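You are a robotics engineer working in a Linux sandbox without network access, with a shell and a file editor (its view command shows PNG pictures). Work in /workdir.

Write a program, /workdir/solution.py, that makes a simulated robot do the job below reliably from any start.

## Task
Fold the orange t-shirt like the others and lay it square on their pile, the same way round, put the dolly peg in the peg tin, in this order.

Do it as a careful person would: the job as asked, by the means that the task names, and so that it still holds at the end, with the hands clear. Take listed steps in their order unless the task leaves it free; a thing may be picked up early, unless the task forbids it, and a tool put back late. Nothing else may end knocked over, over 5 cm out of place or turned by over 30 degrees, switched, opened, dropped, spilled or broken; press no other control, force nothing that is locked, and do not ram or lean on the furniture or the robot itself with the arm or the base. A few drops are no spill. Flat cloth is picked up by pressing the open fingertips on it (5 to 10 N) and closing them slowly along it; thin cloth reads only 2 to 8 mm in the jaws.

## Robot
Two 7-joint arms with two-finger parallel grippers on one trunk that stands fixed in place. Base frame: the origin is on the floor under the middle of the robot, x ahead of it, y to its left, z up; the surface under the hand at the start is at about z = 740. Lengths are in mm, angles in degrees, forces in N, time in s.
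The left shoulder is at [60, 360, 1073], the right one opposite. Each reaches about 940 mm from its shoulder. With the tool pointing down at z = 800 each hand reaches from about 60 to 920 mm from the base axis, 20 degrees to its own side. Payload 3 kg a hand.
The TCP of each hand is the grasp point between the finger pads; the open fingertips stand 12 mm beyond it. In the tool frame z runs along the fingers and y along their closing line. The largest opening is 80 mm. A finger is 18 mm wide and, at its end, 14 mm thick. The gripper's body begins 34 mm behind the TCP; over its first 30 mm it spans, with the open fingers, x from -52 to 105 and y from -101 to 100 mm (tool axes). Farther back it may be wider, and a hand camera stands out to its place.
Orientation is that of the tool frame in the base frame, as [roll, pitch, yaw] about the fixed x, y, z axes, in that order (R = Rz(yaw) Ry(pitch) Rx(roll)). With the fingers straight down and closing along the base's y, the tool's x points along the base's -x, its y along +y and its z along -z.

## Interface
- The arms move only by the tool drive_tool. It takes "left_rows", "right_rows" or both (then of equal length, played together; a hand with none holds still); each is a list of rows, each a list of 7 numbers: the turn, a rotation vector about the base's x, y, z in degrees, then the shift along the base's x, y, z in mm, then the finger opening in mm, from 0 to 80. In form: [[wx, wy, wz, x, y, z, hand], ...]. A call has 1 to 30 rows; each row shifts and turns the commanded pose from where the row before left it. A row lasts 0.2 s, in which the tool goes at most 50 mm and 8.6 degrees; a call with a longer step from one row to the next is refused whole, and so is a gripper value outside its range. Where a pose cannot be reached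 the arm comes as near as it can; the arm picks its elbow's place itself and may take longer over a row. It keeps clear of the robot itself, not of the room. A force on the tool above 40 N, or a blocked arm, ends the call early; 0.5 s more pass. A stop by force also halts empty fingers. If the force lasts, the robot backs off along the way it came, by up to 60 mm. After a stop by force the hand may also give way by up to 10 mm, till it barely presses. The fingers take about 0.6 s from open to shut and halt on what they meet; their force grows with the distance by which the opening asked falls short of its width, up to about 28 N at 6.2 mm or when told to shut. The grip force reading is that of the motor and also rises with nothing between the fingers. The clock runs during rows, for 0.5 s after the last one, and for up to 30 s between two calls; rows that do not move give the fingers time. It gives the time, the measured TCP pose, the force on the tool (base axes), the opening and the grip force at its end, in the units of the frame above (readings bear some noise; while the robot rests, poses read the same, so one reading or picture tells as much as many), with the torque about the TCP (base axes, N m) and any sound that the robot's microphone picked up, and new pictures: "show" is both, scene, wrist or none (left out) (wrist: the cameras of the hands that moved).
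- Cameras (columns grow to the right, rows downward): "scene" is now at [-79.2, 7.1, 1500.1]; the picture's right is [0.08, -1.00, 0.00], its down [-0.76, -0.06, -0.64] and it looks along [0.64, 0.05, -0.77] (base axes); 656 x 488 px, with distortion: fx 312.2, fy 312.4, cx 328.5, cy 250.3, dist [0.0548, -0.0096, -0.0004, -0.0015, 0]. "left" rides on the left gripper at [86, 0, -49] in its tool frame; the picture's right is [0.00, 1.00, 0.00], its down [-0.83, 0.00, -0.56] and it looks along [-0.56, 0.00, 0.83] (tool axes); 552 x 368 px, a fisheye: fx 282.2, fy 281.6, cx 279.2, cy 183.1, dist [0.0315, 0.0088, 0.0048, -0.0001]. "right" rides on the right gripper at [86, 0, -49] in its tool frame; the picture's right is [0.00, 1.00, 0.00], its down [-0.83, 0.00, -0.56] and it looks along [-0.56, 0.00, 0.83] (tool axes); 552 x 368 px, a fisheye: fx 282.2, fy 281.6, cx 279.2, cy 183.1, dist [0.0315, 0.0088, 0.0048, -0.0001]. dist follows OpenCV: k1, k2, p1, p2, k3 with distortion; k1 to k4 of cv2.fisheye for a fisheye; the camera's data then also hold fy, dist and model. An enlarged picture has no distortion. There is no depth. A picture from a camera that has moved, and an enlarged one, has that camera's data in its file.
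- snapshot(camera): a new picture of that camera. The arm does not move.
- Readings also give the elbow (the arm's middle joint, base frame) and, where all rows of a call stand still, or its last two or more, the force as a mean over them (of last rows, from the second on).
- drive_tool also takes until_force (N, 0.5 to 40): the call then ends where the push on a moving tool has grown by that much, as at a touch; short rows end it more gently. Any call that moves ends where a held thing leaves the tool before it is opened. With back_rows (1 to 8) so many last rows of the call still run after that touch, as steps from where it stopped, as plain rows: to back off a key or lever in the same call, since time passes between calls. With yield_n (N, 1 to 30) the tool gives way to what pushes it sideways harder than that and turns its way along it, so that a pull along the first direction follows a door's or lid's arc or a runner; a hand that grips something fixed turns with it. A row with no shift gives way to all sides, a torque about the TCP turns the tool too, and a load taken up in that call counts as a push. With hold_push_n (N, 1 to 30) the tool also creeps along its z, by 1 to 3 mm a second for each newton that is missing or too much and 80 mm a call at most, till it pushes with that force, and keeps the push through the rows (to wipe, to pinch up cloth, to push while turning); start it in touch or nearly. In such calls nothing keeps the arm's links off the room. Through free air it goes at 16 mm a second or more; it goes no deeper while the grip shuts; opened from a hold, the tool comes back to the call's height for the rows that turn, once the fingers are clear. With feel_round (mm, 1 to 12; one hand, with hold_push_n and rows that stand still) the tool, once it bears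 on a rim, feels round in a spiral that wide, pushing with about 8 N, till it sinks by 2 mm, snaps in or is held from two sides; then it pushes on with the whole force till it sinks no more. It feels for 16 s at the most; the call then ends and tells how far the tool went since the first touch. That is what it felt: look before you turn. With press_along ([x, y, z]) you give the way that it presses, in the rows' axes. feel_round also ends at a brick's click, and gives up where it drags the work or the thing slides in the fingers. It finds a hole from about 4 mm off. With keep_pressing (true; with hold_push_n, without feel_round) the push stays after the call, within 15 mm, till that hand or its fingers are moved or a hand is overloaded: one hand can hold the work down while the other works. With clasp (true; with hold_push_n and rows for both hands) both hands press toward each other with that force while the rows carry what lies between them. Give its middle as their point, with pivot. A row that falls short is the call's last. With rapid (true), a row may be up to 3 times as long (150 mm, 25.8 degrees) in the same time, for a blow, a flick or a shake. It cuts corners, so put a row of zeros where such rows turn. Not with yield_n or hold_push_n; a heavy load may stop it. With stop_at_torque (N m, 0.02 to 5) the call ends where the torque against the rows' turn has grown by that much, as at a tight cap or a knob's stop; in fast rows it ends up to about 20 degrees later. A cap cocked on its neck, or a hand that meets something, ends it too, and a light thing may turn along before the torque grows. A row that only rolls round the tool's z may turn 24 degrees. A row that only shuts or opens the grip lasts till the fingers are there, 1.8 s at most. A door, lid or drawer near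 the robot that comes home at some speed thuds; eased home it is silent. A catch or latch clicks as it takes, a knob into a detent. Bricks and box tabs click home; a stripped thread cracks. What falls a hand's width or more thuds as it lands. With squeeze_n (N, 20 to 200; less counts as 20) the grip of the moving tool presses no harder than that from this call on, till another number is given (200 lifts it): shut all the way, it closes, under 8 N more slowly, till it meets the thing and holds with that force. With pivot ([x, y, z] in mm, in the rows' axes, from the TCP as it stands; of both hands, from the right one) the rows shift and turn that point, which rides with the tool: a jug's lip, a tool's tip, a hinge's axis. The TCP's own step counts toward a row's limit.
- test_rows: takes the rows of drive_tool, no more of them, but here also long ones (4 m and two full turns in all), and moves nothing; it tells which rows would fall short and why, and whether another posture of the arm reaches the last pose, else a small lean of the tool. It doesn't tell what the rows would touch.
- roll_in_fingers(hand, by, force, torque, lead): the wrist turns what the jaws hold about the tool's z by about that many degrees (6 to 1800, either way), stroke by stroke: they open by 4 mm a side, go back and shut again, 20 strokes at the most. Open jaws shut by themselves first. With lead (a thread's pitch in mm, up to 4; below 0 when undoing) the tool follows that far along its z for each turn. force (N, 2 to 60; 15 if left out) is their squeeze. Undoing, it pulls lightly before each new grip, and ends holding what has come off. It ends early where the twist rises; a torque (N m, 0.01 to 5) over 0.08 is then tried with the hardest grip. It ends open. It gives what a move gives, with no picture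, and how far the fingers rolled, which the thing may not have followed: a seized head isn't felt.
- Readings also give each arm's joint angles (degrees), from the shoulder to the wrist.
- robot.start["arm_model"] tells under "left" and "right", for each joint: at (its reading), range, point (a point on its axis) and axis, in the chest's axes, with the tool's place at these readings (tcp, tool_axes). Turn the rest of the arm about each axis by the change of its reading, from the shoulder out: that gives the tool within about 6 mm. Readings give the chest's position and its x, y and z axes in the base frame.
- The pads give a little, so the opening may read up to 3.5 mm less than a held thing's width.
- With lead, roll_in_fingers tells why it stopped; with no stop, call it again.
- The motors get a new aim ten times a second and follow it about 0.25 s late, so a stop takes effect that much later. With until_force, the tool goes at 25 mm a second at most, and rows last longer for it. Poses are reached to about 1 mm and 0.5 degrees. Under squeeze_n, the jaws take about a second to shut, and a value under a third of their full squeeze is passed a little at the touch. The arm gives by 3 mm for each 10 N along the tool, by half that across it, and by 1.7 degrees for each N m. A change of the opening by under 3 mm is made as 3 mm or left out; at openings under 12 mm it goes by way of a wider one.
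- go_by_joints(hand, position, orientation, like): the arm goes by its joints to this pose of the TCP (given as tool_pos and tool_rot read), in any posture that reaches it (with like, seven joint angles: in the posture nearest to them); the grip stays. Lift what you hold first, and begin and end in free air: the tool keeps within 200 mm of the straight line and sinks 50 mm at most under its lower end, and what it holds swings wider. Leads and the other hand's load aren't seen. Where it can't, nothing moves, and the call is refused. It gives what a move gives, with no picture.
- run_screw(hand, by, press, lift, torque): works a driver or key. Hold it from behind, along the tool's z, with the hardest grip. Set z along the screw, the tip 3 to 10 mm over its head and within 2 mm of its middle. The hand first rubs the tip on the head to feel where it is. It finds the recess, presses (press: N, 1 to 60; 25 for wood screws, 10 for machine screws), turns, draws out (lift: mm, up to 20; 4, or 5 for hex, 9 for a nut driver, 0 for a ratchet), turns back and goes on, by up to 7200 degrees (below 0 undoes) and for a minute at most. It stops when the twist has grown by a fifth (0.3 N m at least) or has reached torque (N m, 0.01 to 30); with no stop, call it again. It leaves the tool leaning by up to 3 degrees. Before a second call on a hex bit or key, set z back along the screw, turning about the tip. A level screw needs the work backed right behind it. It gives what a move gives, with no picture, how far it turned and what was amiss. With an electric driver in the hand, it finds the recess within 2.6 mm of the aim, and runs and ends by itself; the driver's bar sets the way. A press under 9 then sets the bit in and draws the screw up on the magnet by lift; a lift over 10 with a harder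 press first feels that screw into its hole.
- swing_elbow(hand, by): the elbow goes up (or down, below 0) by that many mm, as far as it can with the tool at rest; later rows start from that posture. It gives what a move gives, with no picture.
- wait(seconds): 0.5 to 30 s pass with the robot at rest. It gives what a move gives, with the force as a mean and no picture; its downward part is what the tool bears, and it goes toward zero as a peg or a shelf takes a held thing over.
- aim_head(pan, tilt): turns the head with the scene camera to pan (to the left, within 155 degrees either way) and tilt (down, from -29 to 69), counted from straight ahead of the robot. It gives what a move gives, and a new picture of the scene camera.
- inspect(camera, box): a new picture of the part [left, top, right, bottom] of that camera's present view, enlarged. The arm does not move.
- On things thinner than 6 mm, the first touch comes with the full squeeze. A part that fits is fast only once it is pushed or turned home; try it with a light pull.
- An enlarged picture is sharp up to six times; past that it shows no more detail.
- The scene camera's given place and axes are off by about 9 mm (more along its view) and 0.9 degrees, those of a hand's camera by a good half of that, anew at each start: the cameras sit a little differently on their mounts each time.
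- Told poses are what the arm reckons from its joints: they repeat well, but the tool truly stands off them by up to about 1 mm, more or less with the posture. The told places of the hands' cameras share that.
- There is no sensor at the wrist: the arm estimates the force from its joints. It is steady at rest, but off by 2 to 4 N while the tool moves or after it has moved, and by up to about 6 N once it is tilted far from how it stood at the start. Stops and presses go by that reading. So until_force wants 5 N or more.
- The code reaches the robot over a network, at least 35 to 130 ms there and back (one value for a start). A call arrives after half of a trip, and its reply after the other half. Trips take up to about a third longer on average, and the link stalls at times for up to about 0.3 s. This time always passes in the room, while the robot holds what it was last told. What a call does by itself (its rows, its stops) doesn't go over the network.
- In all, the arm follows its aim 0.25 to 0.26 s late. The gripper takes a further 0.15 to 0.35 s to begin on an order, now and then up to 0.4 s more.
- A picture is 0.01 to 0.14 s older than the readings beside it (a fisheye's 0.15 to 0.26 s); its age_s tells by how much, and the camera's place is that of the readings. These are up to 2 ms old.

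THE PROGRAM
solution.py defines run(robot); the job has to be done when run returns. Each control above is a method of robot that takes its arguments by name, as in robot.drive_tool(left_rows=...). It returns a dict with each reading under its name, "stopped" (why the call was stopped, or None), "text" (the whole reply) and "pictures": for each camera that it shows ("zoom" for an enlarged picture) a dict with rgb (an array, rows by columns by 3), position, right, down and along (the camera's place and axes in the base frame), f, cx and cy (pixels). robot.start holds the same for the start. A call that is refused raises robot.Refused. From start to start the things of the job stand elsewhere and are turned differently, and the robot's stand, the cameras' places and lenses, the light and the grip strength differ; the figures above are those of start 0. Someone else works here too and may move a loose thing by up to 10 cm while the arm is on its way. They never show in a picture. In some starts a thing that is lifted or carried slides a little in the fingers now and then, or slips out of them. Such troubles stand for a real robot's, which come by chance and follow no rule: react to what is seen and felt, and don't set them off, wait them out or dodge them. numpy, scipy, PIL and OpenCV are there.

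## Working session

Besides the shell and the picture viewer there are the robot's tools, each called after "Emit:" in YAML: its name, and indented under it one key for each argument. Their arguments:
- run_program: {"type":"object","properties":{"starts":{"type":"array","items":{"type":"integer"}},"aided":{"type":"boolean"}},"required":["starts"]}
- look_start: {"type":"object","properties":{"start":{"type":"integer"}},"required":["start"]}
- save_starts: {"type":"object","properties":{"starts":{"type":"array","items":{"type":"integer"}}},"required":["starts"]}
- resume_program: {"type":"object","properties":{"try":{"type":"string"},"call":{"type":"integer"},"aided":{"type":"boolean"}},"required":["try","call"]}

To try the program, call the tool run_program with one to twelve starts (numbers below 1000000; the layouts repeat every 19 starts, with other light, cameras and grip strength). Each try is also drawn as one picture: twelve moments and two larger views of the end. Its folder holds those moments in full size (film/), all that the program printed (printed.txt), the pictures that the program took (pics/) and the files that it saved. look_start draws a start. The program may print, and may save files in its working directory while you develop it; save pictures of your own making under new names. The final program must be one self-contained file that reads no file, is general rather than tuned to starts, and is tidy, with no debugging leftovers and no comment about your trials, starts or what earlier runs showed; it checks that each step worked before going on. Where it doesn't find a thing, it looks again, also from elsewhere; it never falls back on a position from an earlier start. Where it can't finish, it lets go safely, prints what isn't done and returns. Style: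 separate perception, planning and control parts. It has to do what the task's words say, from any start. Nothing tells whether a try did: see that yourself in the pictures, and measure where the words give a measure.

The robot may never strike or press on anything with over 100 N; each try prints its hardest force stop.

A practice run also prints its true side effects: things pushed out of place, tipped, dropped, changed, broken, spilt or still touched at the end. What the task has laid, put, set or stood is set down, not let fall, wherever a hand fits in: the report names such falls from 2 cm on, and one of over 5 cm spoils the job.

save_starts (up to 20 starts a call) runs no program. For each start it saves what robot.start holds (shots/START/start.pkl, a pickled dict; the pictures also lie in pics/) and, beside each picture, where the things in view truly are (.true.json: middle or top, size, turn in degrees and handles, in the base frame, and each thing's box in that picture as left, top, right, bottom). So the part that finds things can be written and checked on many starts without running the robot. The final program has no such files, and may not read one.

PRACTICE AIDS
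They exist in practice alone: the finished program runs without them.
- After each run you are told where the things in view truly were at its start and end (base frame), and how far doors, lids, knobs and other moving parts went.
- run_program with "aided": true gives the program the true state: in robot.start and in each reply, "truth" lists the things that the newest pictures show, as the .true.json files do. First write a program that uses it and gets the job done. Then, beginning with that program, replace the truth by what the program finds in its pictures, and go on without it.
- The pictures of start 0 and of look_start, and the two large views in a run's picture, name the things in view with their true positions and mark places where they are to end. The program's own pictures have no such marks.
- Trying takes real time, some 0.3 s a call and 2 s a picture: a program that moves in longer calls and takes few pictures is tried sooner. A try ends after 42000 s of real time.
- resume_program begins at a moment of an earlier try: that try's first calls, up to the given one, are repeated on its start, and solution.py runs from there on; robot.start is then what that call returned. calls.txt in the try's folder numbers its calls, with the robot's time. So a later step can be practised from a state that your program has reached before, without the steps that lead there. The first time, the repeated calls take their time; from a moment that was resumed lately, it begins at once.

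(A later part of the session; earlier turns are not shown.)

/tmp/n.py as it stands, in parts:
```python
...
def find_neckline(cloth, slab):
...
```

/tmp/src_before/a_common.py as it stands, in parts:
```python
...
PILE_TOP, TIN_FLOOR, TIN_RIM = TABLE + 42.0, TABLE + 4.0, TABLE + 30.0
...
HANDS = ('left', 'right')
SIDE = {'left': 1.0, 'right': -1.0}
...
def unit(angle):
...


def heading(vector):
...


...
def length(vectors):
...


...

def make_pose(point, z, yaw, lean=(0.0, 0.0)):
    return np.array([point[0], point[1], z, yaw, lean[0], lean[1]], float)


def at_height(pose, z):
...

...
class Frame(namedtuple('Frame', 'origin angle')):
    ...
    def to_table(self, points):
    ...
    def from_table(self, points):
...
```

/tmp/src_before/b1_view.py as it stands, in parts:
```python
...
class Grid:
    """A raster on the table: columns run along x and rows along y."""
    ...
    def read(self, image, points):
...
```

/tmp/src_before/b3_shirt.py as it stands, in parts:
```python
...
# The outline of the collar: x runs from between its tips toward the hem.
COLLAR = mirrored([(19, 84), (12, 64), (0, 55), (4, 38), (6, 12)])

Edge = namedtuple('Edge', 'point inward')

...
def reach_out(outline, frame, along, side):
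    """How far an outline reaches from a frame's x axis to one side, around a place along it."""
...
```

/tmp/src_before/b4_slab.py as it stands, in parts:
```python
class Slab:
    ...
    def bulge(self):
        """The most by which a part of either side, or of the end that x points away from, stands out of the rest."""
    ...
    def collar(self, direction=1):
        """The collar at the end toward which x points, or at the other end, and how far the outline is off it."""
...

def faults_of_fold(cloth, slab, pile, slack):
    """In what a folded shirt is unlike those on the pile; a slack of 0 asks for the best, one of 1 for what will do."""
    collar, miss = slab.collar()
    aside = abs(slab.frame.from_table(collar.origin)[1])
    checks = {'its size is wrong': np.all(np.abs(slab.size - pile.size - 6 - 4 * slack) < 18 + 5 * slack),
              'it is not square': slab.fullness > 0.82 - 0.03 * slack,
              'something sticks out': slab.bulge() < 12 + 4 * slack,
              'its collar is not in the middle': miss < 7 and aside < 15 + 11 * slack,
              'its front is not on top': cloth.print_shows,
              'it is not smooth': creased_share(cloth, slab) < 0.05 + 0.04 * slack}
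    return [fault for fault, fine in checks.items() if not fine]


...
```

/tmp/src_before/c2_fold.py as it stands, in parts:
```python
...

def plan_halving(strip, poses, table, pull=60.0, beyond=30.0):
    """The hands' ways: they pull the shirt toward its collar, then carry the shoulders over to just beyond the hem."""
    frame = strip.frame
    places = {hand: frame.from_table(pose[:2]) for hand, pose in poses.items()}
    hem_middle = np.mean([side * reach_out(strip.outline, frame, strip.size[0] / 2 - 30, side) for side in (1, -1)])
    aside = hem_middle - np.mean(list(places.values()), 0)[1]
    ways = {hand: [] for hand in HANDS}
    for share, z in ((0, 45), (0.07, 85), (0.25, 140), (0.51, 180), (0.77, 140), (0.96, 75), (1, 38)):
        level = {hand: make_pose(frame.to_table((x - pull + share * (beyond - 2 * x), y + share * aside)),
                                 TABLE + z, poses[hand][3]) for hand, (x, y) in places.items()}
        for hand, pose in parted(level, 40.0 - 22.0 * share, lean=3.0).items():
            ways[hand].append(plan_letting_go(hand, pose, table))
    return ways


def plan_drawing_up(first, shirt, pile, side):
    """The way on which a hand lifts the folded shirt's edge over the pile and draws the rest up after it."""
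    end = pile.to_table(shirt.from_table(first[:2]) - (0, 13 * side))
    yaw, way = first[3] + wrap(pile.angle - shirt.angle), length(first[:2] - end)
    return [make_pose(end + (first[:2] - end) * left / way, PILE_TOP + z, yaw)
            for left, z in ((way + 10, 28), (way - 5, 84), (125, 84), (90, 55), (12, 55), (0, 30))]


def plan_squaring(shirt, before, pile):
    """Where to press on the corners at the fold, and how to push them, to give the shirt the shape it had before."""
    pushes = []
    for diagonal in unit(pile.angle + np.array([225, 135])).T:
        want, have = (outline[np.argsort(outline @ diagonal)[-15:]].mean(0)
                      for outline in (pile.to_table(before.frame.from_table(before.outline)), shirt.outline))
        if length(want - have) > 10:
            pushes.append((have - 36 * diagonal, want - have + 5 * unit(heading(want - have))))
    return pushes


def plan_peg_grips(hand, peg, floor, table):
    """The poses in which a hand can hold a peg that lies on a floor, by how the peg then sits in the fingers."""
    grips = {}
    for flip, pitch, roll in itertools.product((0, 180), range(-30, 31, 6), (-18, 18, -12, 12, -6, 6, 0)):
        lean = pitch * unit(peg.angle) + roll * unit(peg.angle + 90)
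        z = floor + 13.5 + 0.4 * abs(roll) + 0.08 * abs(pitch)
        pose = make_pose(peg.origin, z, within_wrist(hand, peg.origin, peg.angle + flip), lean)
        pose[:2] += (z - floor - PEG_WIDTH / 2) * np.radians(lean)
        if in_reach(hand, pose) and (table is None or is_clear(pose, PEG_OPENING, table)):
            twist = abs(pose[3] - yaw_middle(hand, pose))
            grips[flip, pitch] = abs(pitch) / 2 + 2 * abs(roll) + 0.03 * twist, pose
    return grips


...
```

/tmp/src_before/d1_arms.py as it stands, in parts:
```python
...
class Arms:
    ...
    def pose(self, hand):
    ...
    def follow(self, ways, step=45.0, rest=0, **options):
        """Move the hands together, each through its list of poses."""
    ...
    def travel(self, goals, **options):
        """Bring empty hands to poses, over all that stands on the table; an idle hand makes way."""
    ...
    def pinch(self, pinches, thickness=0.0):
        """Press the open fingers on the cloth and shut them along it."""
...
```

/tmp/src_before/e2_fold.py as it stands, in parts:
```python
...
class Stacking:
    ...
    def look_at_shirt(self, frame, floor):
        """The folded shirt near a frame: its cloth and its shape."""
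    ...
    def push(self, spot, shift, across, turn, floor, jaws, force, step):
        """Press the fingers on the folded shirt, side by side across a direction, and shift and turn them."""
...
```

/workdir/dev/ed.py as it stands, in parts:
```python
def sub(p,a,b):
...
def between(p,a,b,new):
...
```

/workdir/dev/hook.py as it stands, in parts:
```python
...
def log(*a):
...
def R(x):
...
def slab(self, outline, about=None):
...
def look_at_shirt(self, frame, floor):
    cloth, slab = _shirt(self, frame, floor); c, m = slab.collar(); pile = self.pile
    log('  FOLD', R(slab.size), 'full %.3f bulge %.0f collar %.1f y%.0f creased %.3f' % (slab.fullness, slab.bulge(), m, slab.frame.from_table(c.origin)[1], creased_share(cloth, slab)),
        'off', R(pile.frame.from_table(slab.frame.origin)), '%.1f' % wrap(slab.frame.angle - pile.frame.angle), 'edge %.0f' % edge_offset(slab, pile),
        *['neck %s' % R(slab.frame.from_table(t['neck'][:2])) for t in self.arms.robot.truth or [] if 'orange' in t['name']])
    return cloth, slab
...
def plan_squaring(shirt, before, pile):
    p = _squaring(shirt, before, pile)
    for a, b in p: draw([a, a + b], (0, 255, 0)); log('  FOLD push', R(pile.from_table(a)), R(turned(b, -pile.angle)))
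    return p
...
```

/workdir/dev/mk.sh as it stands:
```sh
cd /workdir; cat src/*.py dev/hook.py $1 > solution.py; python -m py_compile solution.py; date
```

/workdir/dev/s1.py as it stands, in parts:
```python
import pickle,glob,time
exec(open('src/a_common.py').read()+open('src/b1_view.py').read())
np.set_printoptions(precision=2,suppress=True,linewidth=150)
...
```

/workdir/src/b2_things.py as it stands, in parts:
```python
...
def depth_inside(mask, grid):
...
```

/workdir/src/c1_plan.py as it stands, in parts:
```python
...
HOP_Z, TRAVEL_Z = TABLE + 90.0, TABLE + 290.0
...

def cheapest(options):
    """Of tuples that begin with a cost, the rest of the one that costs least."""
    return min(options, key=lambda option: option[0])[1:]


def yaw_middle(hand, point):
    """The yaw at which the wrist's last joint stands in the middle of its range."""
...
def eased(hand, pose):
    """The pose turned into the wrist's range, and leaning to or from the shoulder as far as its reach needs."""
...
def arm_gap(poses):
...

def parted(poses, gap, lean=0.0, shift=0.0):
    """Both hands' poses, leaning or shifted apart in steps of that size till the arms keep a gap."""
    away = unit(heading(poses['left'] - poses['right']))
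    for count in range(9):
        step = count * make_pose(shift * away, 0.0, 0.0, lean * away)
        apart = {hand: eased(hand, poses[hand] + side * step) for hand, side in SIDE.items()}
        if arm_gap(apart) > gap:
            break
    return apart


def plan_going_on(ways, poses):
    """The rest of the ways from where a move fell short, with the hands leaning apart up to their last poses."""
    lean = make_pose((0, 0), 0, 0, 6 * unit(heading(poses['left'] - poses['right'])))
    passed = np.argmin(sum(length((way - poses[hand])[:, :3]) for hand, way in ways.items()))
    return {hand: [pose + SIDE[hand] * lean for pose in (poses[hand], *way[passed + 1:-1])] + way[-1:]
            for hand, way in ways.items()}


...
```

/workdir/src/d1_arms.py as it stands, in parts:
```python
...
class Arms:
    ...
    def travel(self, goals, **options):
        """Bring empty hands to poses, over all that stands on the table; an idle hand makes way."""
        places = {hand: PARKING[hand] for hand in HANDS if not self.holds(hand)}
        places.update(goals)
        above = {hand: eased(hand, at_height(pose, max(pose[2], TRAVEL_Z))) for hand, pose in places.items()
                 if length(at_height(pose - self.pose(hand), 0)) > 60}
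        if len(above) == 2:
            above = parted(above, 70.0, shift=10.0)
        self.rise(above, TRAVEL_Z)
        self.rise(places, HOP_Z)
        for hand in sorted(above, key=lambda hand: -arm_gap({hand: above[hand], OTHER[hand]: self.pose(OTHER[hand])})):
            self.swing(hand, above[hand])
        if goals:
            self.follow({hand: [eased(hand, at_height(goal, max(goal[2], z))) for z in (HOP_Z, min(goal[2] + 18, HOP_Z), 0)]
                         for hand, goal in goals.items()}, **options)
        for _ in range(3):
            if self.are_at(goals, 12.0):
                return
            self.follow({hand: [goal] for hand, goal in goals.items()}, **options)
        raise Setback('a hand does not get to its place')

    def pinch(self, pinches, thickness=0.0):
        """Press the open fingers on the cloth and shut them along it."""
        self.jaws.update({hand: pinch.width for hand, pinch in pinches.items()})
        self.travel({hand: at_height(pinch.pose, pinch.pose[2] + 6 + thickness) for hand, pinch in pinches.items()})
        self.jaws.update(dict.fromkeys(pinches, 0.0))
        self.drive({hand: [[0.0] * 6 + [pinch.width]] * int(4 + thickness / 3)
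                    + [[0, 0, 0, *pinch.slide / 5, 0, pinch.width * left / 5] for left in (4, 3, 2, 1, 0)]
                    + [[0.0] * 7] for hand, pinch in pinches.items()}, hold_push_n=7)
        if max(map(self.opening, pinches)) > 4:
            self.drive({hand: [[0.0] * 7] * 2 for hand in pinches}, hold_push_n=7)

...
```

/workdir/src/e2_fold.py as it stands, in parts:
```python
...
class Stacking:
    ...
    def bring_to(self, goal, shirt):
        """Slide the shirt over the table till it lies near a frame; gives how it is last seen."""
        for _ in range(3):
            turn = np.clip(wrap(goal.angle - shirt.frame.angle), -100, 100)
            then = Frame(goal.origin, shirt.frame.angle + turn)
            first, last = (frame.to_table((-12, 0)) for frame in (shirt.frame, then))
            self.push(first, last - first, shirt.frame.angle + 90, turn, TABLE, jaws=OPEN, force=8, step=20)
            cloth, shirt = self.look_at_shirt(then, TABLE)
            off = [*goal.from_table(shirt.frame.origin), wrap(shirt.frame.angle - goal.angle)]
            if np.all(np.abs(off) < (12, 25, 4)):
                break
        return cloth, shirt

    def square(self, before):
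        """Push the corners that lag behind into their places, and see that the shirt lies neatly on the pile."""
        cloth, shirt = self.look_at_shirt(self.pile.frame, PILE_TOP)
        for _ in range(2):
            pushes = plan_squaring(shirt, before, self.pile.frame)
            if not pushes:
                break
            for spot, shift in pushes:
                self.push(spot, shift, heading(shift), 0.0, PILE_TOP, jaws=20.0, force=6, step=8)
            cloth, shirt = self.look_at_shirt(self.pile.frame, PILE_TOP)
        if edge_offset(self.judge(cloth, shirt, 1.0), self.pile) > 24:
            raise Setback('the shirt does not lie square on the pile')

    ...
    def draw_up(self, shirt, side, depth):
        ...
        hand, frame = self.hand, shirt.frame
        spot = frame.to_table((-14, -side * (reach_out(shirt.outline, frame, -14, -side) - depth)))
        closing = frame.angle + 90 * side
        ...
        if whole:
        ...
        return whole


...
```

```bash
cd /workdir && cat > /tmp/e.py <<'EOF'
exec(open('/workdir/dev/ed.py').read())
ch='''def cheapest(options):
    """Of tuples that begin with a cost, the rest of the one that costs least."""
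    return min(options, key=lambda option: option[0])[1:]


'''
sub('src/c1_plan.py',ch,'')
sub('src/a_common.py','def make_pose',ch+'def make_pose')
between('src/c1_plan.py','def parted','def plan_going_on','''def parted(poses, gap, lean=0.0, shift=0.0):
    """Both hands' poses, leaning or shifted apart in steps of that size till the arms keep a gap; none shifts ahead."""
    away = unit(heading(poses['left'] - poses['right']))
    steps = {hand: make_pose(shift * (side * away - (abs(away[0]), 0)), 0.0, 0.0, side * lean * away)
             for hand, side in SIDE.items()}
    for count in range(9):
        apart = {hand: eased(hand, poses[hand] + count * steps[hand]) for hand in HANDS}
        if arm_gap(apart) > gap:
            break
    return apart


''')
sub('src/d1_arms.py','''        self.travel({hand: at_height(pinch.pose, pinch.pose[2] + 6 + thickness) for hand, pinch in pinches.items()})
''','''        self.travel({hand: at_height(pinch.pose, pinch.pose[2] + 50 + thickness) for hand, pinch in pinches.items()})
        self.follow({hand: [at_height(pinch.pose, pinch.pose[2] + 6 + thickness)] for hand, pinch in pinches.items()},
                    step=6, until_force=12)
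''')
sub('src/d1_arms.py','''for z in (HOP_Z, min(goal[2] + 18, HOP_Z), 0)]''','''for z in (HOP_Z, 0)]''')
sub('src/c2_fold.py','((way + 10, 28), (way - 5, 84), (125, 84), (90, 55), (12, 55), (0, 30))','((way + 10, 28), (way - 5, 86), (68, 86), (12, 54), (0, 30))')
sub('src/e2_fold.py','spot = frame.to_table((-14, -side * (reach_out(shirt.outline, frame, -14, -side) - depth)))','spot = frame.to_table((-8, -side * (reach_out(shirt.outline, frame, -8, -side) - depth)))')
between('src/c2_fold.py','def plan_squaring','def plan_peg_grips','''def plan_squaring(shirt, before, pile):
    """Where to press and how to push the corner at the fold that is most out of the shape the shirt had before."""
    pushes = []
    for diagonal in unit(pile.angle + np.array([225, 135])).T:
        want, have = (outline[np.argsort(outline @ diagonal)[-15:]].mean(0)
                      for outline in (pile.to_table(before.frame.from_table(before.outline)), shirt.outline))
        pushes.append((-length(want - have), have - 36 * diagonal, want - have))
    return cheapest(pushes)


''')
between('src/e2_fold.py','''        for _ in range(2):
            pushes''','        if edge_offset','''        for _ in range(3):
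            spot, shift = plan_squaring(shirt, before, self.pile.frame)
            if length(shift) < 15:
                break
            self.push(spot, shift + 3 * unit(heading(shift)), heading(shift), 0.0, PILE_TOP, jaws=20.0, force=6, step=8)
            cloth, shirt = self.look_at_shirt(self.pile.frame, PILE_TOP)
''')
sub('src/b4_slab.py','def faults_of_fold','''def find_neckline(cloth, slab):
    """The lowest point of the neckline on a folded shirt: its rib shows as two dark arcs, one within the other."""
    light = np.log(cloth.sight.rgb[..., 0].astype(np.float32) + 6)
    inside = depth_inside(cloth.sight.orange, cloth.grid) > 5
    xx, xy, yy = (inside * ndimage.gaussian_filter(light, 1.5, order=order) for order in ((0, 2), (1, 1), (2, 0)))
    rays = unit(slab.frame.angle + 180 + np.arange(-55, 56, 5)).T
    furrows = [np.clip(xx * x * x + 2 * xy * x * y + yy * y * y, -0.0033, 0.01) for x, y in rays]
    lows = slab.frame.to_table(Grid((-95, -60), (-30, 61), 2.0).points.reshape(-1, 1, 2) + (slab.size[0] / 2, 0))
    fits = []
    for radius in (35, 42, 50, 60):
        middles = lows + radius * unit(slab.frame.angle)
        score = sum(cloth.grid.read(furrow, middles + np.outer((radius, radius + RIB_WIDTH), ray)).mean(1)
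                    for furrow, ray in zip(furrows, rays))
        fits.append((-score.max(), lows[np.argmax(score), 0]))
    return cheapest(fits)[0]


def faults_of_fold''')
sub('src/b4_slab.py','''    collar, miss = slab.collar()
    aside = abs(slab.frame.from_table(collar.origin)[1])
''','''    aside = abs(slab.frame.from_table(find_neckline(cloth, slab))[1])
''')
sub('src/b4_slab.py','miss < 7 and aside < 15 + 11 * slack','aside < 17 + 9 * slack')
sub('src/b3_shirt.py','''(4, 38), (6, 12)])
''','''(4, 38), (6, 12)])
RIB_WIDTH = 14.0
''')
sub('src/c2_fold.py','beyond=30.0','beyond=40.0')
sub('dev/hook.py','''c, m = slab.collar(); pile''','''c = find_neckline(cloth, slab); pile''')
sub('dev/hook.py','''collar %.1f y%.0f creased %.3f' % (slab.fullness, slab.bulge(), m, slab.frame.from_table(c.origin)[1],''','''neckline %s creased %.3f' % (slab.fullness, slab.bulge(), R(slab.frame.from_table(c)),''')
sub('dev/hook.py','for a, b in p: draw','for a, b in [p]: draw')
EOF
python /tmp/e.py; python dev/story.py 034 228 229 230 231 232 235 243 244 245 246; sh dev/fold.sh 034 | cut -c1-170
```

```text
== 228 survey |1 |2 fetch |3 tip2.6 |4 tip2.7 span520 lay |5 .46 .05 both3.2/3.6 span252T lay |6 .04 flap2.7 |7 flap2.6 |8 flap3.1 |9 flap2.9 |10 STRIP both1.5/5.8 |11 !is not folded neatly: something sticks out! |12 1.23P .54 tip7.5 |13 tip2.6 span400 !what was held has slipped out of the finge! |14 .90 .28 tip2.0 |15 tip3.2 span431 lay |16 .39 .14 tip3.6 |17 tip3.2 span495 lay |18 .39 .13 tip2.6 |19 tip3.7 span480 lay |20 .41 .12 both2.6/4.4 span338 lay |21 .10P .06 both2.0/2.6 span218T lay |22 .15 .10 tip2.9 |23 tip2.9 span509 lay |24 .29 .18 tip2.4 |25 tip3.1 span430 lay |26 .35P .10 tip2.4 |27 tip2.6 span519 lay |28 .42 .04 both4.2/3.2 span246T !what was held has slipped out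 of the finge! |29 .82 .20 tip2.7 |30 tip2.9 span504 lay |31 .44P .15 tip5.6 |32 tip2.0 span482 lay !does not come to lie flat! |33 .43 .10 both5.3/2.7 span311T lay |34 .04 flap2.7 |35 flap39.6 !stopped in row 3 (left hand): the force on! |36 flap2.0 |37 flap2.6 |38 flap2.6 |39 STRIP both5.4/3.6 both1.9/3.6 |40 |41 |42 |43 !is not folded neatly: its collar is not in! |44 1.16P .48 tip2.2 |45 tip3.7 span391 lay |46 .40 .15 tip2.6 |47 tip4.9 span494 lay |48 .27 .05 tip3.2 |49 tip2.6 span465 lay |50 .25 .02 tip3.9 |51 tip2.7 span505 lay |52 .34 .05 both4.2/4.2 span233T lay |53 .07 .06 both2.7/2.9 span256T lay |54 .04 flap2.6 |55 flap3.6 |56 flap2.4 |57 flap3.4 |58 STRIP !the shirt's sides are not folded in straig! |59 .61 .10 tip3.2 |60 tip2.6 span518 lay |61 .34 .16 tip3.4 |62 tip2.7 span518 lay |63 .35 .13 both2.6/3.6 span328 lay |64 .08P .06 both3.1/2.4 span252T lay |65 .07 .04 both7.7/2.7 span281 lay |66 .03 flap2.4 |67 flap3.6 |68 flap4.8 |69 flap2.0 |70 STRIP both2.7/5.3 |71 |72 |73 up7.1 |74 |75 STACKED |76 |77 |78 |79 |80 |81 |82 PEGDONE
== 229 survey |1 |2 fetch |3 tip2.7 |4 tip3.1 span519 lay |5 .41 .03 both2.2/2.5 span254T lay |6 .05 flap2.3 |7 flap2.5 |8 flap2.3 |9 flap4.5 flap4.4 |10 STRIP !stopped in row 8 (left hand): the arm was ! |11 .59 .11 tip2.9 |12 tip2.3 span488 lay |13 .89 .23 tip2.3 |14 tip2.9 span519 lay |15 .42 .12 both2.5/3.4 span327 lay |16 .14 .09 tip2.9 |17 tip2.9 span496 lay |18 .06 .05 tip2.1 |19 tip2.7 span519 lay |20 .41 .15 tip2.9 |21 tip2.5 span519 lay |22 .43 .15 tip3.5 |23 tip2.3 span519 lay |24 .45 .15 tip4.9 |25 tip2.3 span517 lay |26 .42 .14 tip3.0 |27 tip2.3 span518 lay |28 .44 .15 tip2.3 |29 tip2.3 span519 lay |30 .34 .05 both3.2/2.9 span248T lay |31 .05 flap2.3 |32 flap2.3 |33 flap2.5 |34 flap3.1 |35 STRIP both3.6/5.9 |36 !is not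 folded neatly: its size is wrong! |37 1.12P .48 tip2.2 |38 tip2.5 span463 lay |39 .65 .17 both2.3/2.3 span199T lay |40 .08P .05 both2.1/2.3 span264T lay |41 .08 .02 both2.3/2.3 span218T lay |42 .07 .02 tip2.9 |43 tip3.1 span459 lay |44 .66 .10 both2.7/2.6 span312 lay |45 .59 .10 tip2.2 |46 tip2.7 span461 lay |47 .95 .30 tip2.2 |48 tip2.9 span445 lay |49 .53 .10 tip2.5 |50 tip3.4 span463 lay |51 .51 .11 tip3.5 |52 tip2.9 span459 lay |53 .52 .07 !stopped in row 4 (right hand): the force o! |54 .52 .07 !stopped in row 4 (right hand): the force o! !does not come to lie flat! |55 .55 .07 !stopped in row 3 (right hand): the force o! |56 .53 .07 both2.7/4.4 span226T lay |57 .21P .04 tip2.3 |58 tip2.0 span443 lay |59 .33 .07 tip3.6 |60 tip3.0 span459 lay |61 .51 .08 both2.5/3.2 span242T lay |62 .06 flap2.3 |63 flap4.0 |64 flap3.0 |65 flap2.7 |66 STRIP !the shirt's sides are not folded in straig! |67 .43 .09 tip2.1 |68 tip2.7 span498 lay |69 .54 .06 tip2.7 |70 tip2.3 span519 lay |71 .36 .03 both2.5/2.9 span247T lay |72 .07 both2.3/2.9 span245T lay |73 .06 flap2.3 |74 flap4.2 |75 flap2.3 |76 flap3.6 |77 STRIP both3.4/2.3 |78 |79 |80 up7.5 |81 STACKED |82 |83 |84 |85 |86 |87 |88 PEGDONE
== 230 survey |1 |2 fetch |3 tip2.4 |4 tip2.4 span519 lay |5 .41 .03 both2.4/7.2 span254T lay |6 .05 flap2.4 |7 flap4.0 |8 flap2.4 |9 flap2.4 |10 STRIP both3.6/3.2 |11 |12 |13 up8.0 |14 |15 |16 STACKED |17 |18 |19 |20 |21 |22 |23 PEGDONE
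== 231 survey |1 |2 fetch |3 tip2.6 |4 tip3.0 span518 lay |5 .45 .06 both2.7/4.5 span267T lay |6 .05 flap2.6 |7 flap3.0 |8 flap2.4 |9 flap2.7 |10 STRIP !the shirt's sides are not folded in straig! |11 .67 .10 tip3.8 |12 !no tip of could be pinched! |13 1.10 .49 tip1.9 |14 tip2.7 span507 lay |15 .45 .13 tip3.0 |16 tip2.6 span518 lay |17 .46 .04 both2.7/3.0 span275T lay |18 .04 flap2.7 |19 flap2.6 |20 flap2.6 |21 flap2.6 |22 STRIP both2.2/7.0 both2.4/7.0 |23 |24 |25 up7.5 |26 |27 STACKED |28 |29 |30 |31 |32 PEGDONE
== 232 survey |1 |2 fetch |3 tip2.5 |4 tip2.2 span519 lay |5 .40 .03 both2.3/2.8 span304T lay |6 .03 flap2.2 |7 flap2.5 |8 flap2.6 |9 flap4.0 |10 STRIP both4.8/1.6 both3.4/1.6 |11 |12 |13 up7.2 |14 |15 STACKED |16 |17 |18 |19 |20 PEGDONE
== 235 survey |1 |2 fetch |3 tip2.5 |4 tip2.5 span518 lay |5 .42 .04 both2.5/2.8 span234T lay |6 .08 .05 both2.5/3.4 span245T lay |7 .04 flap2.2 |8 flap2.8 |9 flap7.0 |10 flap3.1 |11 STRIP both5.6/4.2 both5.9/4.2 |12 |13 |14 up8.7 |15 |16 |17 STACKED |18 |19 |20 |21 |22 |23 |24 PEGDONE
== 243 survey |1 |2 fetch |3 tip2.3 |4 tip2.6 span520 lay |5 .40 .03 both4.4/2.6 span246T lay |6 .04 flap2.3 |7 flap2.6 |8 flap2.6 |9 flap3.6 |10 STRIP both2.6/1.8 |11 !is not folded neatly: its size is wrong, i! |12 1.15P .56 tip5.2 |13 tip1.8 span388 lay |14 .52 .12 both2.6/2.9 span289 lay |15 .12 .11 both2.9/3.4 span220T lay |16 .08 .09 both2.9/2.9 span235T lay |17 .08 tip2.6 |18 tip2.6 span501 lay |19 .64 .11 tip2.6 |20 tip1.8 span519 lay |21 .49 .06 both3.1/2.6 span269T lay |22 .08 .06 both2.9/3.6 span323 lay |23 .04 flap2.6 |24 flap3.1 |25 flap2.3 |26 flap2.3 |27 STRIP both3.1/8.3 |28 |29 |30 up7.8 |31 |32 STACKED |33 |34 |35 |36 |37 |38 |39 PEGDONE
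== 244 survey |1 |2 fetch |3 tip4.2 |4 tip2.7 span521 lay |5 .36 .05 tip2.9 |6 tip1.9 span520 lay |7 .34 .07 both2.7/3.0 span247T lay |8 .07 .06 both2.7/2.9 span248T lay |9 .06 flap2.5 |10 flap3.4 |11 flap2.5 |12 flap3.2 |13 STRIP both4.2/6.8 |14 |15 |16 !is not folded neatly: its collar is not in! |17 survey |18 |19 |20 fp0.0 |21 fp0.2 !what was held has slipped out of the finge! |22 1.13P .52 tip4.2 |23 !no tip of could be pinched! |24 1.28P .57 tip3.6 |25 !the orange shirt is not in sight! |26 1.36P .64 tip3.4 |27 tip2.7 span448 lay |28 .47P .11 tip2.5 |29 tip2.5 span519 lay |30 .33 .11 both2.7/4.8 span260T lay |31 .03 flap39.9 !stopped in row 3 (right hand): the force o! |32 flap1.7 |33 flap2.7 |34 flap2.3 |35 flap2.7 |36 STRIP both2.3/8.2 !stopped in row 4 (right hand): the held th! |37 .97 .39 tip3.2 |38 !no tip of could be pinched! |39 1.10 .40 tip4.6 |40 !no tip of could be pinched! |41 1.34 .58 tip2.5 |42 tip3.4 span507 lay |43 .85 .23 tip3.0 |44 tip2.9 span518 lay |45 .87 .26 tip2.7 |46 tip2.5 span519 lay |47 .48 .16 tip6.8 |48 tip2.5 span516 lay |49 .65 .13 both8.0/3.6 span385 lay |50 .61 .13 tip3.6 |51 tip3.6 span416 lay |52 .54P .19 tip2.5 |53 tip2.5 span518 lay |54 .45 .08 tip5.5 |55 !no tip of could be pinched! |56 1.56 .65 tip6.8 |57 !the orange shirt is not in sight! |58 1.48 .72 tip2.7 |59 tip2.5 span457 lay !does not come to lie flat! |60 .79 .17 tip2.7 |61 tip1.7 span520 lay |62 .41 .05 both2.7/4.0 span245T lay |63 .08 .06 both4.6/3.2 both4.8/3.2 span260T lay |64 .07 .05 both6.8/3.0 span252T lay |65 .04 flap2.7 |66 flap5.1 |67 flap2.7 |68 flap2.7 |69 STRIP both5.5/4.9 |70 |71 |72 up8.4 |73 |74 |75 STACKED |76 |77 |78 |79 |80 PEGDONE
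== 245 survey |1 |2 fetch |3 tip2.7 |4 tip2.5 span518 lay |5 .42 .04 both3.6/3.2 span251T lay |6 .05 flap3.0 |7 !stopped in row 8 (left hand): the force on! |8 !stopped in row 8 (left hand): the force on! |9 !stopped in row 8 (left hand): the force on! |10 flap2.7 |11 flap2.3 |12 STRIP !the shirt's sides are not folded in straig! |13 .33 .06 both2.5/4.0 span215T lay |14 .14 .07 both2.7/2.1 span224T lay |15 .11 .08 both2.5/4.0 span234T lay |16 .08 tip3.4 |17 tip2.3 span495 lay |18 .41 .08 both2.5/3.6 span241T lay |19 .07 .05 both7.8/3.4 both7.6/3.4 span245T lay |20 .08 .06 both2.7/3.6 span228T lay |21 .08 .05 tip2.9 |22 tip2.5 span505 lay |23 .33 .04 both8.0/2.9 span261T lay |24 .05 flap2.9 |25 !stopped in row 8 (left hand): the force on! |26 !stopped in row 8 (left hand): the force on! |27 !stopped in row 8 (left hand): the force on! |28 flap2.9 |29 flap2.7 |30 STRIP !the shirt's sides are not folded in straig! |31 .33 .05 both2.7/4.2 span224T lay |32 .18 .07 both2.5/3.8 span216T lay |33 .14 .07 both2.7/3.2 span238T lay |34 .13 .07 tip3.6 |35 tip2.7 span391 lay |36 .45 .06 both2.9/1.7 span296T !stopped in row 24 (right hand): the held t! |37 .48 .14 tip2.7 |38 tip3.2 span395 lay |39 .24P .14 tip3.6 |40 tip3.4 span427 lay |41 1.03 .24 tip3.6 |42 tip2.5 span445 lay |43 .65 .16 both2.7/3.4 span201 lay |44 .31 .10 both3.2/3.4 span220T span273T lay |45 .25 .09 tip3.4 |46 tip4.0 span395 lay |47 .81 .23 tip4.2 |48 tip3.0 span442 lay !does not come to lie flat! |49 .74 .16 tip3.4 |50 tip2.7 span494 lay |51 .63 .10 both3.8/3.0 span335 lay |52 .28 .14 both2.5/2.3 span275T lay |53 .33 .17 tip2.9 |54 tip2.5 span500 lay |55 .60 .07 both2.5/3.8 span328 lay |56 .12P .08 tip3.2 |57 tip2.7 span480 lay |58 .41 .06 both2.3/2.9 span258T lay |59 .04 flap2.9 |60 flap3.0 |61 flap2.5 |62 flap2.9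 |63 STRIP both6.5/4.2 both6.5/3.2 |64 |65 |66 up8.9 |67 |68 |69 STACKED |70 |71 !stopped in row 4 (left hand): the held thi! |72 |73 |74 |75 |76 PEGDONE
== 246 survey |1 |2 fetch |3 tip2.5 |4 tip2.7 span518 lay |5 .40 .03 both2.5/2.5 span248T lay |6 .04 flap2.3 |7 flap3.0 |8 flap3.0 |9 flap2.7 |10 STRIP both6.8/4.4 |11 |12 |13 |14 !is not folded neatly: its collar is not in! |15 1.17P .49 tip0.0 tip6.5 tip6.3 |16 !the orange shirt is not in sight! |17 1.23 .56 tip1.5 |18 tip3.6 span496 lay |19 .45P .08 tip2.7 |20 tip3.0 span494 lay |21 .42 .03 tip2.5 |22 tip2.9 span517 lay |23 .40 .13 tip2.1 |24 tip2.9 span519 lay |25 .39 .14 tip3.2 |26 tip2.5 span518 lay |27 .41 .14 tip2.7 |28 tip3.2 span519 lay |29 .42 .15 tip3.2 |30 tip2.9 span517 lay |31 .39 .14 both3.0/3.0 span330 lay |32 .13 .09 tip2.7 |33 tip2.7 span443 lay |34 .21 .03 tip2.9 |35 tip2.9 span489 lay |36 .52P .14 tip2.1 |37 tip1.9 span519 lay !does not come to lie flat! |38 .41 .05 both2.5/2.7 span266T lay |39 .04 flap2.5 |40 flap5.5 |41 flap2.5 |42 flap4.4 |43 STRIP both4.6/0.0 both4.6 |44 |45 |46 up7.6 |47 |48 STACKED |49 |50 |51 |52 |53 |54 |55 PEGDONE
== runs/034_start228 looks 82 
8.1 [[74, 85, 91, 95, 86], [92, 89, 88, 92, 93]] None
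2.2 [[86, 91, 92, 92, 88], [81, 85, 84, 78, 74]] None
4.1 [[87, 90, 93, 91, 88], [86, 80, 70, 78, 99]] None
3.6 [[76, 76, 81, 83, 89], [82, 86, 93, 96, 90]] None
STRIP
  SHORT left [0, 0, 37, 0, 0, 0] [49, 17, 1, 152, -5, 4, -25] gap 38 ['left hand out of reach, approached as far as the arm can: row 7 (row 7: the arm
  SHORT right [0, 0, 19, 0, 0, 0] [26, 18, 21, 156, 44, -2, -99] gap 38 ['left hand out of reach, approached as far as the arm can: row 7 (row 7: the 
  FOLD [226, 194] full 0.837 bulge 16 collar 3.6 y6 creased 0.050 off [198, 368] 1.7 edge 379 neck [87, 32]
PRINT Setback: the shirt is not folded neatly: something sticks out
PRINT Setback: what was held has slipped out of the fingers
PRINT Setback: what was held has slipped out of the fingers
PRINT Setback: the shirt does not come to lie flat
PRINT Setback: stopped in row 3 (left hand): the force on the tool passed its limit at 40 N (the readings are from after the stop); the commanded pose
STRIP
  FOLD [210, 186] full 0.949 bulge 3 collar 4.3 y20 creased 0.000 off [191, 361] -2.8 edge 370 neck [88, 8]
  FOLD [221, 186] full 0.907 bulge 3 collar 4.4 y20 creased 0.008 off [12, 286] -0.1 edge 291 neck [82, 0]
  FOLD [220, 187] full 0.914 bulge 2 collar 4.2 y20 creased 0.029 off [4, 283] 0.3 edge 288 neck [85, 0]
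PRINT Setback: the shirt is not folded neatly: its collar is not in the middle
STRIP
PRINT Setback: the shirt's sides are not folded in straight
STRIP
  FOLD [218, 187] full 0.920 bulge 3 collar 4.2 y-8 creased 0.025 off [212, 350] 3.4 edge 361 neck [110, 6]
  FOLD [219, 188] full 0.906 bulge 4 collar 2.9 y-10 creased 0.065 off [9, 283] -1.9 edge 292 neck [107, 2]
  up w7.1 g19 
  up w7.1 g18 
  FOLD [221, 186] full 0.895 bulge 4 collar 3.3 y-4 creased 0.010 off [-1, -1] 4.6 edge 14 neck [102, 2]
  FOLD push [-70, -69] [-14, 14]
  FOLD push [-83, 52] [14, 12]
  FOLD [228, 187] full 0.860 bulge 6 collar 3.5 y-8 creased 0.029 off [0, 1] 2.3 edge 10 neck [101, -2]
== runs/034_start229 looks 88 
 8.7 [[94, 90, 91, 93, 88], [76, 91, 89, 77, 70]] None
 16.4 [[88, 92, 93, 90, 88], [87, 82, 79, 77, 80]] None
 17.4 [[71, 110, 96, 98, 86], [110, 112, 112, 104, 95]] None
 16.5 [[85, 77, 86, 86, 89], [74, 85, 99, 95, 83]] None
STRIP
PRINT Setback: stopped in row 8 (left hand): the arm was blocked (arm near the other arm); the commanded pose is now the measured one
STRIP
  FOLD [220, 218] full 0.847 bulge 14 collar 2.9 y10 creased 0.031 off [223, 413] 22.3 edge 466 neck [105, -8]
PRINT Setback: the shirt is not folded neatly: its size is wrong
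PRINT Setback: stopped in row 4 (right hand): the force on the tool passed its limit at 57 N (the readings are from after the stop); the commanded pos
PRINT Setback: stopped in row 4 (right hand): the force on the tool passed its limit at 68 N (the readings are from after the stop); the commanded pos
PRINT Setback: the shirt does not come to lie flat
PRINT Setback: stopped in row 3 (right hand): the force on the tool passed its limit at 258 N (the readings are from after the stop); the commanded po
STRIP
PRINT Setback: the shirt's sides are not folded in straight
STRIP
  SHORT left [0, -1, 53, 0, 0, 0] [59, 25, 0, 133, -6, 9, -7] gap 37 ['left hand out of reach, approached as far as the arm can: row 6 (row 6: the arm
  SHORT right [-1, 0, 43, 0, 2, 1] [107, -36, -109, 161, -78, 28, -38] gap 37 ['left hand out of reach, approached as far as the arm can: row 6 (row 6
  FOLD [220, 195] full 0.888 bulge 6 collar 4.6 y6 creased 0.030 off [211, 411] 22.7 edge 454 neck [108, -24]
  FOLD [223, 192] full 0.882 bulge 4 collar 5.0 y2 creased 0.060 off [3, 284] 3.6 edge 298 neck [108, -31]
  up w7.5 g24 
  up w7.5 g24 
  FOLD [212, 196] full 0.870 bulge 11 collar 4.1 y-22 creased 0.026 off [1, 3] 1.4 edge 14 neck [95, -26]
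== runs/034_start230 looks 23 
.4 [[97, 92, 90, 90, 89], [81, 86, 89, 87, 83]] None
  REFUSED go_by_joints it found no way there; nothing moved
STRIP
  FOLD [215, 189] full 0.903 bulge 5 collar 5.3 y14 creased 0.000 off [164, 418] 7.1 edge 436 neck [80, -17]
  FOLD [217, 185] full 0.914 bulge 3 collar 5.9 y-2 creased 0.000 off [3, 280] -0.7 edge 285 neck [80, -17]
  up w8.0 g19 
  up w8.0 g19 
  FOLD [223, 186] full 0.922 bulge 3 collar 3.5 y-4 creased 0.002 off [3, -2] 2.3 edge 11 neck [109, -14]
  FOLD push [-67, -68] [-16, 9]
  FOLD push [-83, 58] [14, 9]
  FOLD [224, 188] full 0.915 bulge 3 collar 3.5 y-8 creased 0.000 off [-2, 2] -1.0 edge 9 neck [110, -17]
  FOLD push [-85, -53] [10, -12]
  FOLD [223, 189] full 0.916 bulge 4 collar 3.5 y-8 creased 0.000 off [-1, -2] 0.8 edge 10 neck [109, -17]
== runs/034_start231 looks 32 
 21.5 [[85, 88, 90, 93, 88], [99, 87, 74, 64, 61]] None
 24.6 [[85, 85, 82, 84, 88], [91, 89, 84, 81, 76]] None
STRIP
PRINT Setback: the shirt's sides are not folded in straight
PRINT Setback: no tip of the shirt could be pinched
STRIP
  FOLD [222, 182] full 0.934 bulge 3 collar 4.4 y-18 creased 0.000 off [182, 462] 24.6 edge 514 neck [111, -4]
  FOLD [221, 182] full 0.929 bulge 2 collar 3.9 y10 creased 0.001 off [5, 280] 0.2 edge 282 neck [110, -2]
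  up w7.5 g21 
  up w7.5 g21 
  FOLD [223, 182] full 0.890 bulge 6 collar 3.5 y6 creased 0.003 off [-5, 0] 6.3 edge 17 neck [106, -2]
  FOLD push [-66, -69] [-19, 13]
  FOLD push [-95, 51] [21, 14]
  FOLD [218, 186] full 0.901 bulge 4 collar 3.6 y12 creased 0.036 off [-6, 1] -0.8 edge 8 neck [104, 2]
== runs/034_start232 looks 20 
 28.8 [[89, 82, 79, 84, 89], [90, 85, 84, 80, 76]] None
  SHORT left [-331, -146, 294, -2, 0, 0] [68, 9, 8, 103, -1, 68, 100] gap 103 ['left hand out of reach, approached as far as the arm can: row 4 (row 4
  SHORT right [-329, -150, 318, 0, 0, 0] [-18, -12, -23, 128, -5, 63, 19] gap 103 ['left hand out of reach, approached as far as the arm can: row 4 (r
  REFUSED go_by_joints it found no way there; nothing moved
  SHORT left [-2, 29, 1, 0, 0, -1] [64, 28, 7, 90, -17, 49, 37] gap 59 ['left hand out of reach, approached as far as the arm can: row 26 (row 26: the
  SHORT left [11, -24, -86, 0, 0, 0] [35, 38, 45, 96, -30, 59, 12] gap 78 ['left hand out of reach, approached as far as the arm can: row 3 (row 3: th
  SHORT right [-9, 21, -78, 0, 0, 0] [-29, -10, -7, 150, -2, 40, -151] gap 78 ['left hand out of reach, approached as far as the arm can: row 3 (row 3
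STRIP
  SHORT left [-14, 33, 160, 0, 0, 0] [27, 80, 84, 79, -90, 81, 47] gap 61 ['left hand out of reach, approached as far as the arm can: row 3 (row 3: th
  SHORT right [12, -28, 150, 0, 0, 0] [-30, -7, -6, 152, 14, 51, -166] gap 61 ['left hand out of reach, approached as far as the arm can: row 3 (row 3
  SHORT left [-13, 32, 150, 0, 0, 0] [27, 80, 83, 79, -90, 80, 47] gap 53 ['left hand out of reach, approached as far as the arm can: row 1 (row 1: th
  SHORT right [10, -21, 112, 0, 0, 0] [-29, -2, -5, 153, 16, 44, -167] gap 53 ['left hand out of reach, approached as far as the arm can: row 1 (row 1
  FOLD [221, 178] full 0.908 bulge 5 collar 3.4 y-4 creased 0.002 off [188, 407] 26.9 edge 467 neck [108, -9]
  FOLD [221, 179] full 0.899 bulge 5 collar 3.4 y-8 creased 0.011 off [6, 279] 1.1 edge 281 neck [104, -9]
  up w7.2 g8 
  up w7.2 g8 
  FOLD [217, 185] full 0.877 bulge 7 collar 2.7 y2 creased 0.041 off [-4, 1] 1.2 edge 7 neck [103, 0]
  FOLD push [-69, -55] [-17, 2]
  FOLD push [-83, 53] [19, 3]
  FOLD [217, 189] full 0.864 bulge 9 collar 3.5 y2 creased 0.038 off [-7, 1] 0.0 edge 7 neck [98, -3]
== runs/034_start235 looks 24 
 16.3 [[86, 85, 91, 91, 88], [82, 84, 84, 78, 69]] None
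STRIP
  FOLD [225, 184] full 0.879 bulge 8 collar 3.8 y6 creased 0.004 off [220, 404] 15.6 edge 435 neck [110, -2]
  FOLD [222, 178] full 0.889 bulge 5 collar 3.2 y10 creased 0.017 off [9, 280] -3.5 edge 287 neck [107, 2]
  up w8.7 g31 
  up w8.7 g30 
  FOLD [217, 183] full 0.886 bulge 7 collar 2.6 y8 creased 0.000 off [-2, -8] 3.2 edge 16 neck [103, 0]
  FOLD push [-62, -73] [-24, 17]
  FOLD push [-86, 40] [15, 19]
  FOLD [215, 181] full 0.922 bulge 3 collar 2.8 y-2 creased 0.001 off [-8, 4] -6.1 edge 19 neck [103, -4]
  FOLD push [-89, -46] [10, -17]
  FOLD push [-70, 71] [-4, -20]
  FOLD [220, 179] full 0.905 bulge 4 collar 2.6 y4 creased 0.006 off [-7, -7] 2.2 edge 12 neck [104, -6]
== runs/034_start243 looks 39 
 15.6 [[78, 84, 90, 88, 88], [71, 86, 95, 98, 82]] None
 12.5 [[85, 87, 89, 89, 87], [90, 88, 89, 89, 87]] None
STRIP
  FOLD [226, 215] full 0.781 bulge 17 collar 3.4 y-8 creased 0.001 off [211, 450] 21.0 edge 502 neck [103, -20]
PRINT Setback: the shirt is not folded neatly: its size is wrong, it is not square, something sticks out
STRIP
  FOLD [206, 190] full 0.907 bulge 5 collar 4.5 y-6 creased 0.023 off [227, 439] 11.8 edge 465 neck [81, 2]
  FOLD [209, 189] full 0.892 bulge 6 collar 4.3 y-6 creased 0.044 off [3, 279] 0.6 edge 285 neck [73, 2]
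  up w7.8 g34 
  up w7.8 g33 
  FOLD [216, 192] full 0.891 bulge 6 collar 3.0 y-10 creased 0.002 off [-1, -1] 4.0 edge 15 neck [103, 2]
  FOLD push [-63, -71] [-10, 12]
  FOLD push [-80, 53] [17, 13]
  FOLD [218, 190] full 0.896 bulge 3 collar 3.1 y-16 creased 0.002 off [1, 5] 2.4 edge 15 neck [103, -5]
== runs/034_start244 looks 80 
 25.8 [[87, 101, 88, 88, 88], [70, 78, 82, 85, 84]] None
 30.5 [[91, 89, 87, 90, 87], [82, 98, 99, 98, 96]] None
 22.9 [[86, 90, 84, 84, 88], [90, 87, 86, 84, 82]] None
  REFUSED go_by_joints it found no way there; nothing moved
  SHORT left [-2, 34, 0, -1, 1, 0] [-54, -58, 98, 94, 52, 68, 17] gap 40 ['left hand out of reach, approached as far as the arm can: row 26 (row 26: t
STRIP
  FOLD [216, 194] full 0.893 bulge 9 collar 3.9 y-14 creased 0.066 off [205, 437] 27.8 edge 491 neck [102, -39]
  FOLD [218, 192] full 0.891 bulge 4 collar 4.7 y-16 creased 0.051 off [6, 282] 0.3 edge 289 neck [98, -41]
PRINT Setback: the shirt is not folded neatly: its collar is not in the middle, it is not smooth
PRINT Setback: what was held has slipped out of the fingers
PRINT Setback: no tip of the shirt could be pinched
PRINT Setback: the orange shirt is not in sight
  REFUSED go_by_joints it found no way there; nothing moved
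  SHORT left [-2, 37, 0, -1, 1, 0] [-53, -57, 97, 97, 52, 67, 18] gap 42 ['left hand out of reach, approached as far as the arm can: row 21 (row 21: t
PRINT Setback: stopped in row 3 (right hand): the force on the tool passed its limit at 40 N (the readings are from after the stop); the commanded pos
STRIP
PRINT Setback: stopped in row 4 (right hand): the held thing left the tool; the commanded pose is now the measured one
PRINT Setback: no tip of the shirt could be pinched
PRINT Setback: no tip of the shirt could be pinched
PRINT Setback: no tip of the shirt could be pinched
PRINT Setback: the orange shirt is not in sight
PRINT Setback: the shirt does not come to lie flat
STRIP
  FOLD [221, 188] full 0.902 bulge 4 collar 4.2 y18 creased 0.001 off [236, 404] 20.2 edge 444 neck [108, 6]
  FOLD [217, 187] full 0.916 bulge 4 collar 4.3 y18 creased 0.000 off [4, 277] 0.1 edge 282 neck [107, 8]
  up w8.4 g6 
  up w8.4 g6 
  FOLD [213, 199] full 0.871 bulge 9 collar 3.0 y-8 creased 0.000 off [1, 15] 1.7 edge 29 neck [101, -4]
  FOLD push [-56, -41] [-28, -23]
  FOLD push [-79, 72] [2, -19]
  FOLD [209, 204] full 0.869 bulge 7 collar 3.3 y2 creased 0.000 off [-7, 4] 0.1 edge 17 neck [102, -8]
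  FOLD push [-69, -50] [-15, -15]
  FOLD [207, 208] full 0.851 bulge 8 collar 3.7 y-24 creased 0.000 off [-13, 5] -1.4 edge 23 neck [100, -14]
== runs/034_start245 looks 76 
.0 [[153, 208, 179, 101, 87], [80, 83, 94, 101, 95]] None
.5 [[153, 198, 176, 104, 85], [93, 97, 99, 99, 91]] None
0.1 [[79, 80, 83, 86, 88], [80, 80, 81, 74, 68]] None
PRINT Setback: stopped in row 8 (left hand): the force on the tool passed its limit at 94 N (the readings are from after the stop); the commanded pose
PRINT Setback: stopped in row 8 (left hand): the force on the tool passed its limit at 75 N (the readings are from after the stop); the commanded pose
PRINT Setback: stopped in row 8 (left hand): the force on the tool passed its limit at 44 N (the readings are from after the stop); the commanded pose
STRIP
PRINT Setback: the shirt's sides are not folded in straight
PRINT Setback: stopped in row 8 (left hand): the force on the tool passed its limit at 78 N (the readings are from after the stop); the commanded pose
PRINT Setback: stopped in row 8 (left hand): the force on the tool passed its limit at 107 N (the readings are from after the stop); the commanded pos
PRINT Setback: stopped in row 8 (left hand): the force on the tool passed its limit at 90 N (the readings are from after the stop); the commanded pose
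STRIP
PRINT Setback: the shirt's sides are not folded in straight
PRINT Setback: stopped in row 24 (right hand): the held thing left the tool; the commanded pose is now the measured one
  SHORT left [-48, -167, -364, 82, -13, 7] [20, 19, 15, 136, -30, 12, 11] gap -9 ['left hand out of reach, approached as far as the arm can: row 5 (ro
  SHORT right [124, 53, -363, 81, 0, -1] [6, 50, 33, 84, -30, 54, -125] gap -9 ['left hand out of reach, approached as far as the arm can: row 5 (row 
PRINT Setback: the shirt does not come to lie flat
STRIP
  FOLD [224, 174] full 0.856 bulge 9 collar 5.7 y-12 creased 0.052 off [219, 335] 2.9 edge 342 neck [76, 0]
  FOLD [222, 173] full 0.870 bulge 5 collar 6.3 y-6 creased 0.025 off [4, 278] -1.3 edge 282 neck [69, -1]
  up w8.9 g32 
  up w8.9 g31 
  FOLD [223, 178] full 0.890 bulge 5 collar 2.9 y2 creased 0.018 off [-3, 0] 9.5 edge 21 neck [104, -6]
  FOLD push [-73, -71] [-12, 22]
  FOLD push [-91, 40] [24, 19]
  FOLD [228, 181] full 0.856 bulge 12 collar 3.4 y-0 creased 0.011 off [0, 7] -0.7 edge 10 neck [105, -4]
  FOLD push [-87, -38] [6, -19]
  FOLD push [-62, 63] [-13, -10]
  FOLD [224, 183] full 0.872 bulge 9 collar 2.4 y4 creased 0.012 off [-3, 6] 1.8 edge 12 neck [108, -4]
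PRINT Setback: stopped in row 4 (left hand): the held thing left the tool; the commanded pose is now the measured one
== runs/034_start246 looks 55 
13.6 [[82, 93, 98, 94, 87], [85, 86, 87, 85, 87]] None
0.6 [[82, 81, 87, 90, 88], [72, 76, 76, 77, 75]] None
STRIP
  FOLD [218, 198] full 0.880 bulge 7 collar 4.6 y-2 creased 0.001 off [178, 435] 4.8 edge 453 neck [109, 10]
  FOLD [231, 195] full 0.853 bulge 5 collar 3.6 y20 creased 0.007 off [14, 286] -0.4 edge 295 neck [107, 9]
  FOLD [231, 197] full 0.849 bulge 6 collar 3.8 y18 creased 0.005 off [1, 280] 0.9 edge 291 neck [107, 7]
PRINT Setback: the shirt is not folded neatly: its collar is not in the middle
PRINT Setback: the orange shirt is not in sight
PRINT Setback: the shirt does not come to lie flat
STRIP
  FOLD [221, 181] full 0.852 bulge 8 collar 4.5 y-12 creased 0.009 off [169, 391] 5.3 edge 403 neck [104, -10]
  FOLD [216, 176] full 0.898 bulge 5 collar 4.2 y6 creased 0.025 off [7, 278] -3.3 edge 286 neck [103, -3]
  up w7.6 g11 
  up w7.6 g10 
  FOLD [217, 177] full 0.892 bulge 4 collar 3.3 y6 creased 0.009 off [-1, 3] 5.1 edge 14 neck [101, -3]
  FOLD push [-65, -61] [-17, 13]
  FOLD push [-85, 47] [15, 11]
  FOLD [214, 175] full 0.901 bulge 6 collar 3.4 y6 creased 0.029 off [-2, 3] 0.9 edge 6 neck [100, -3]
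```

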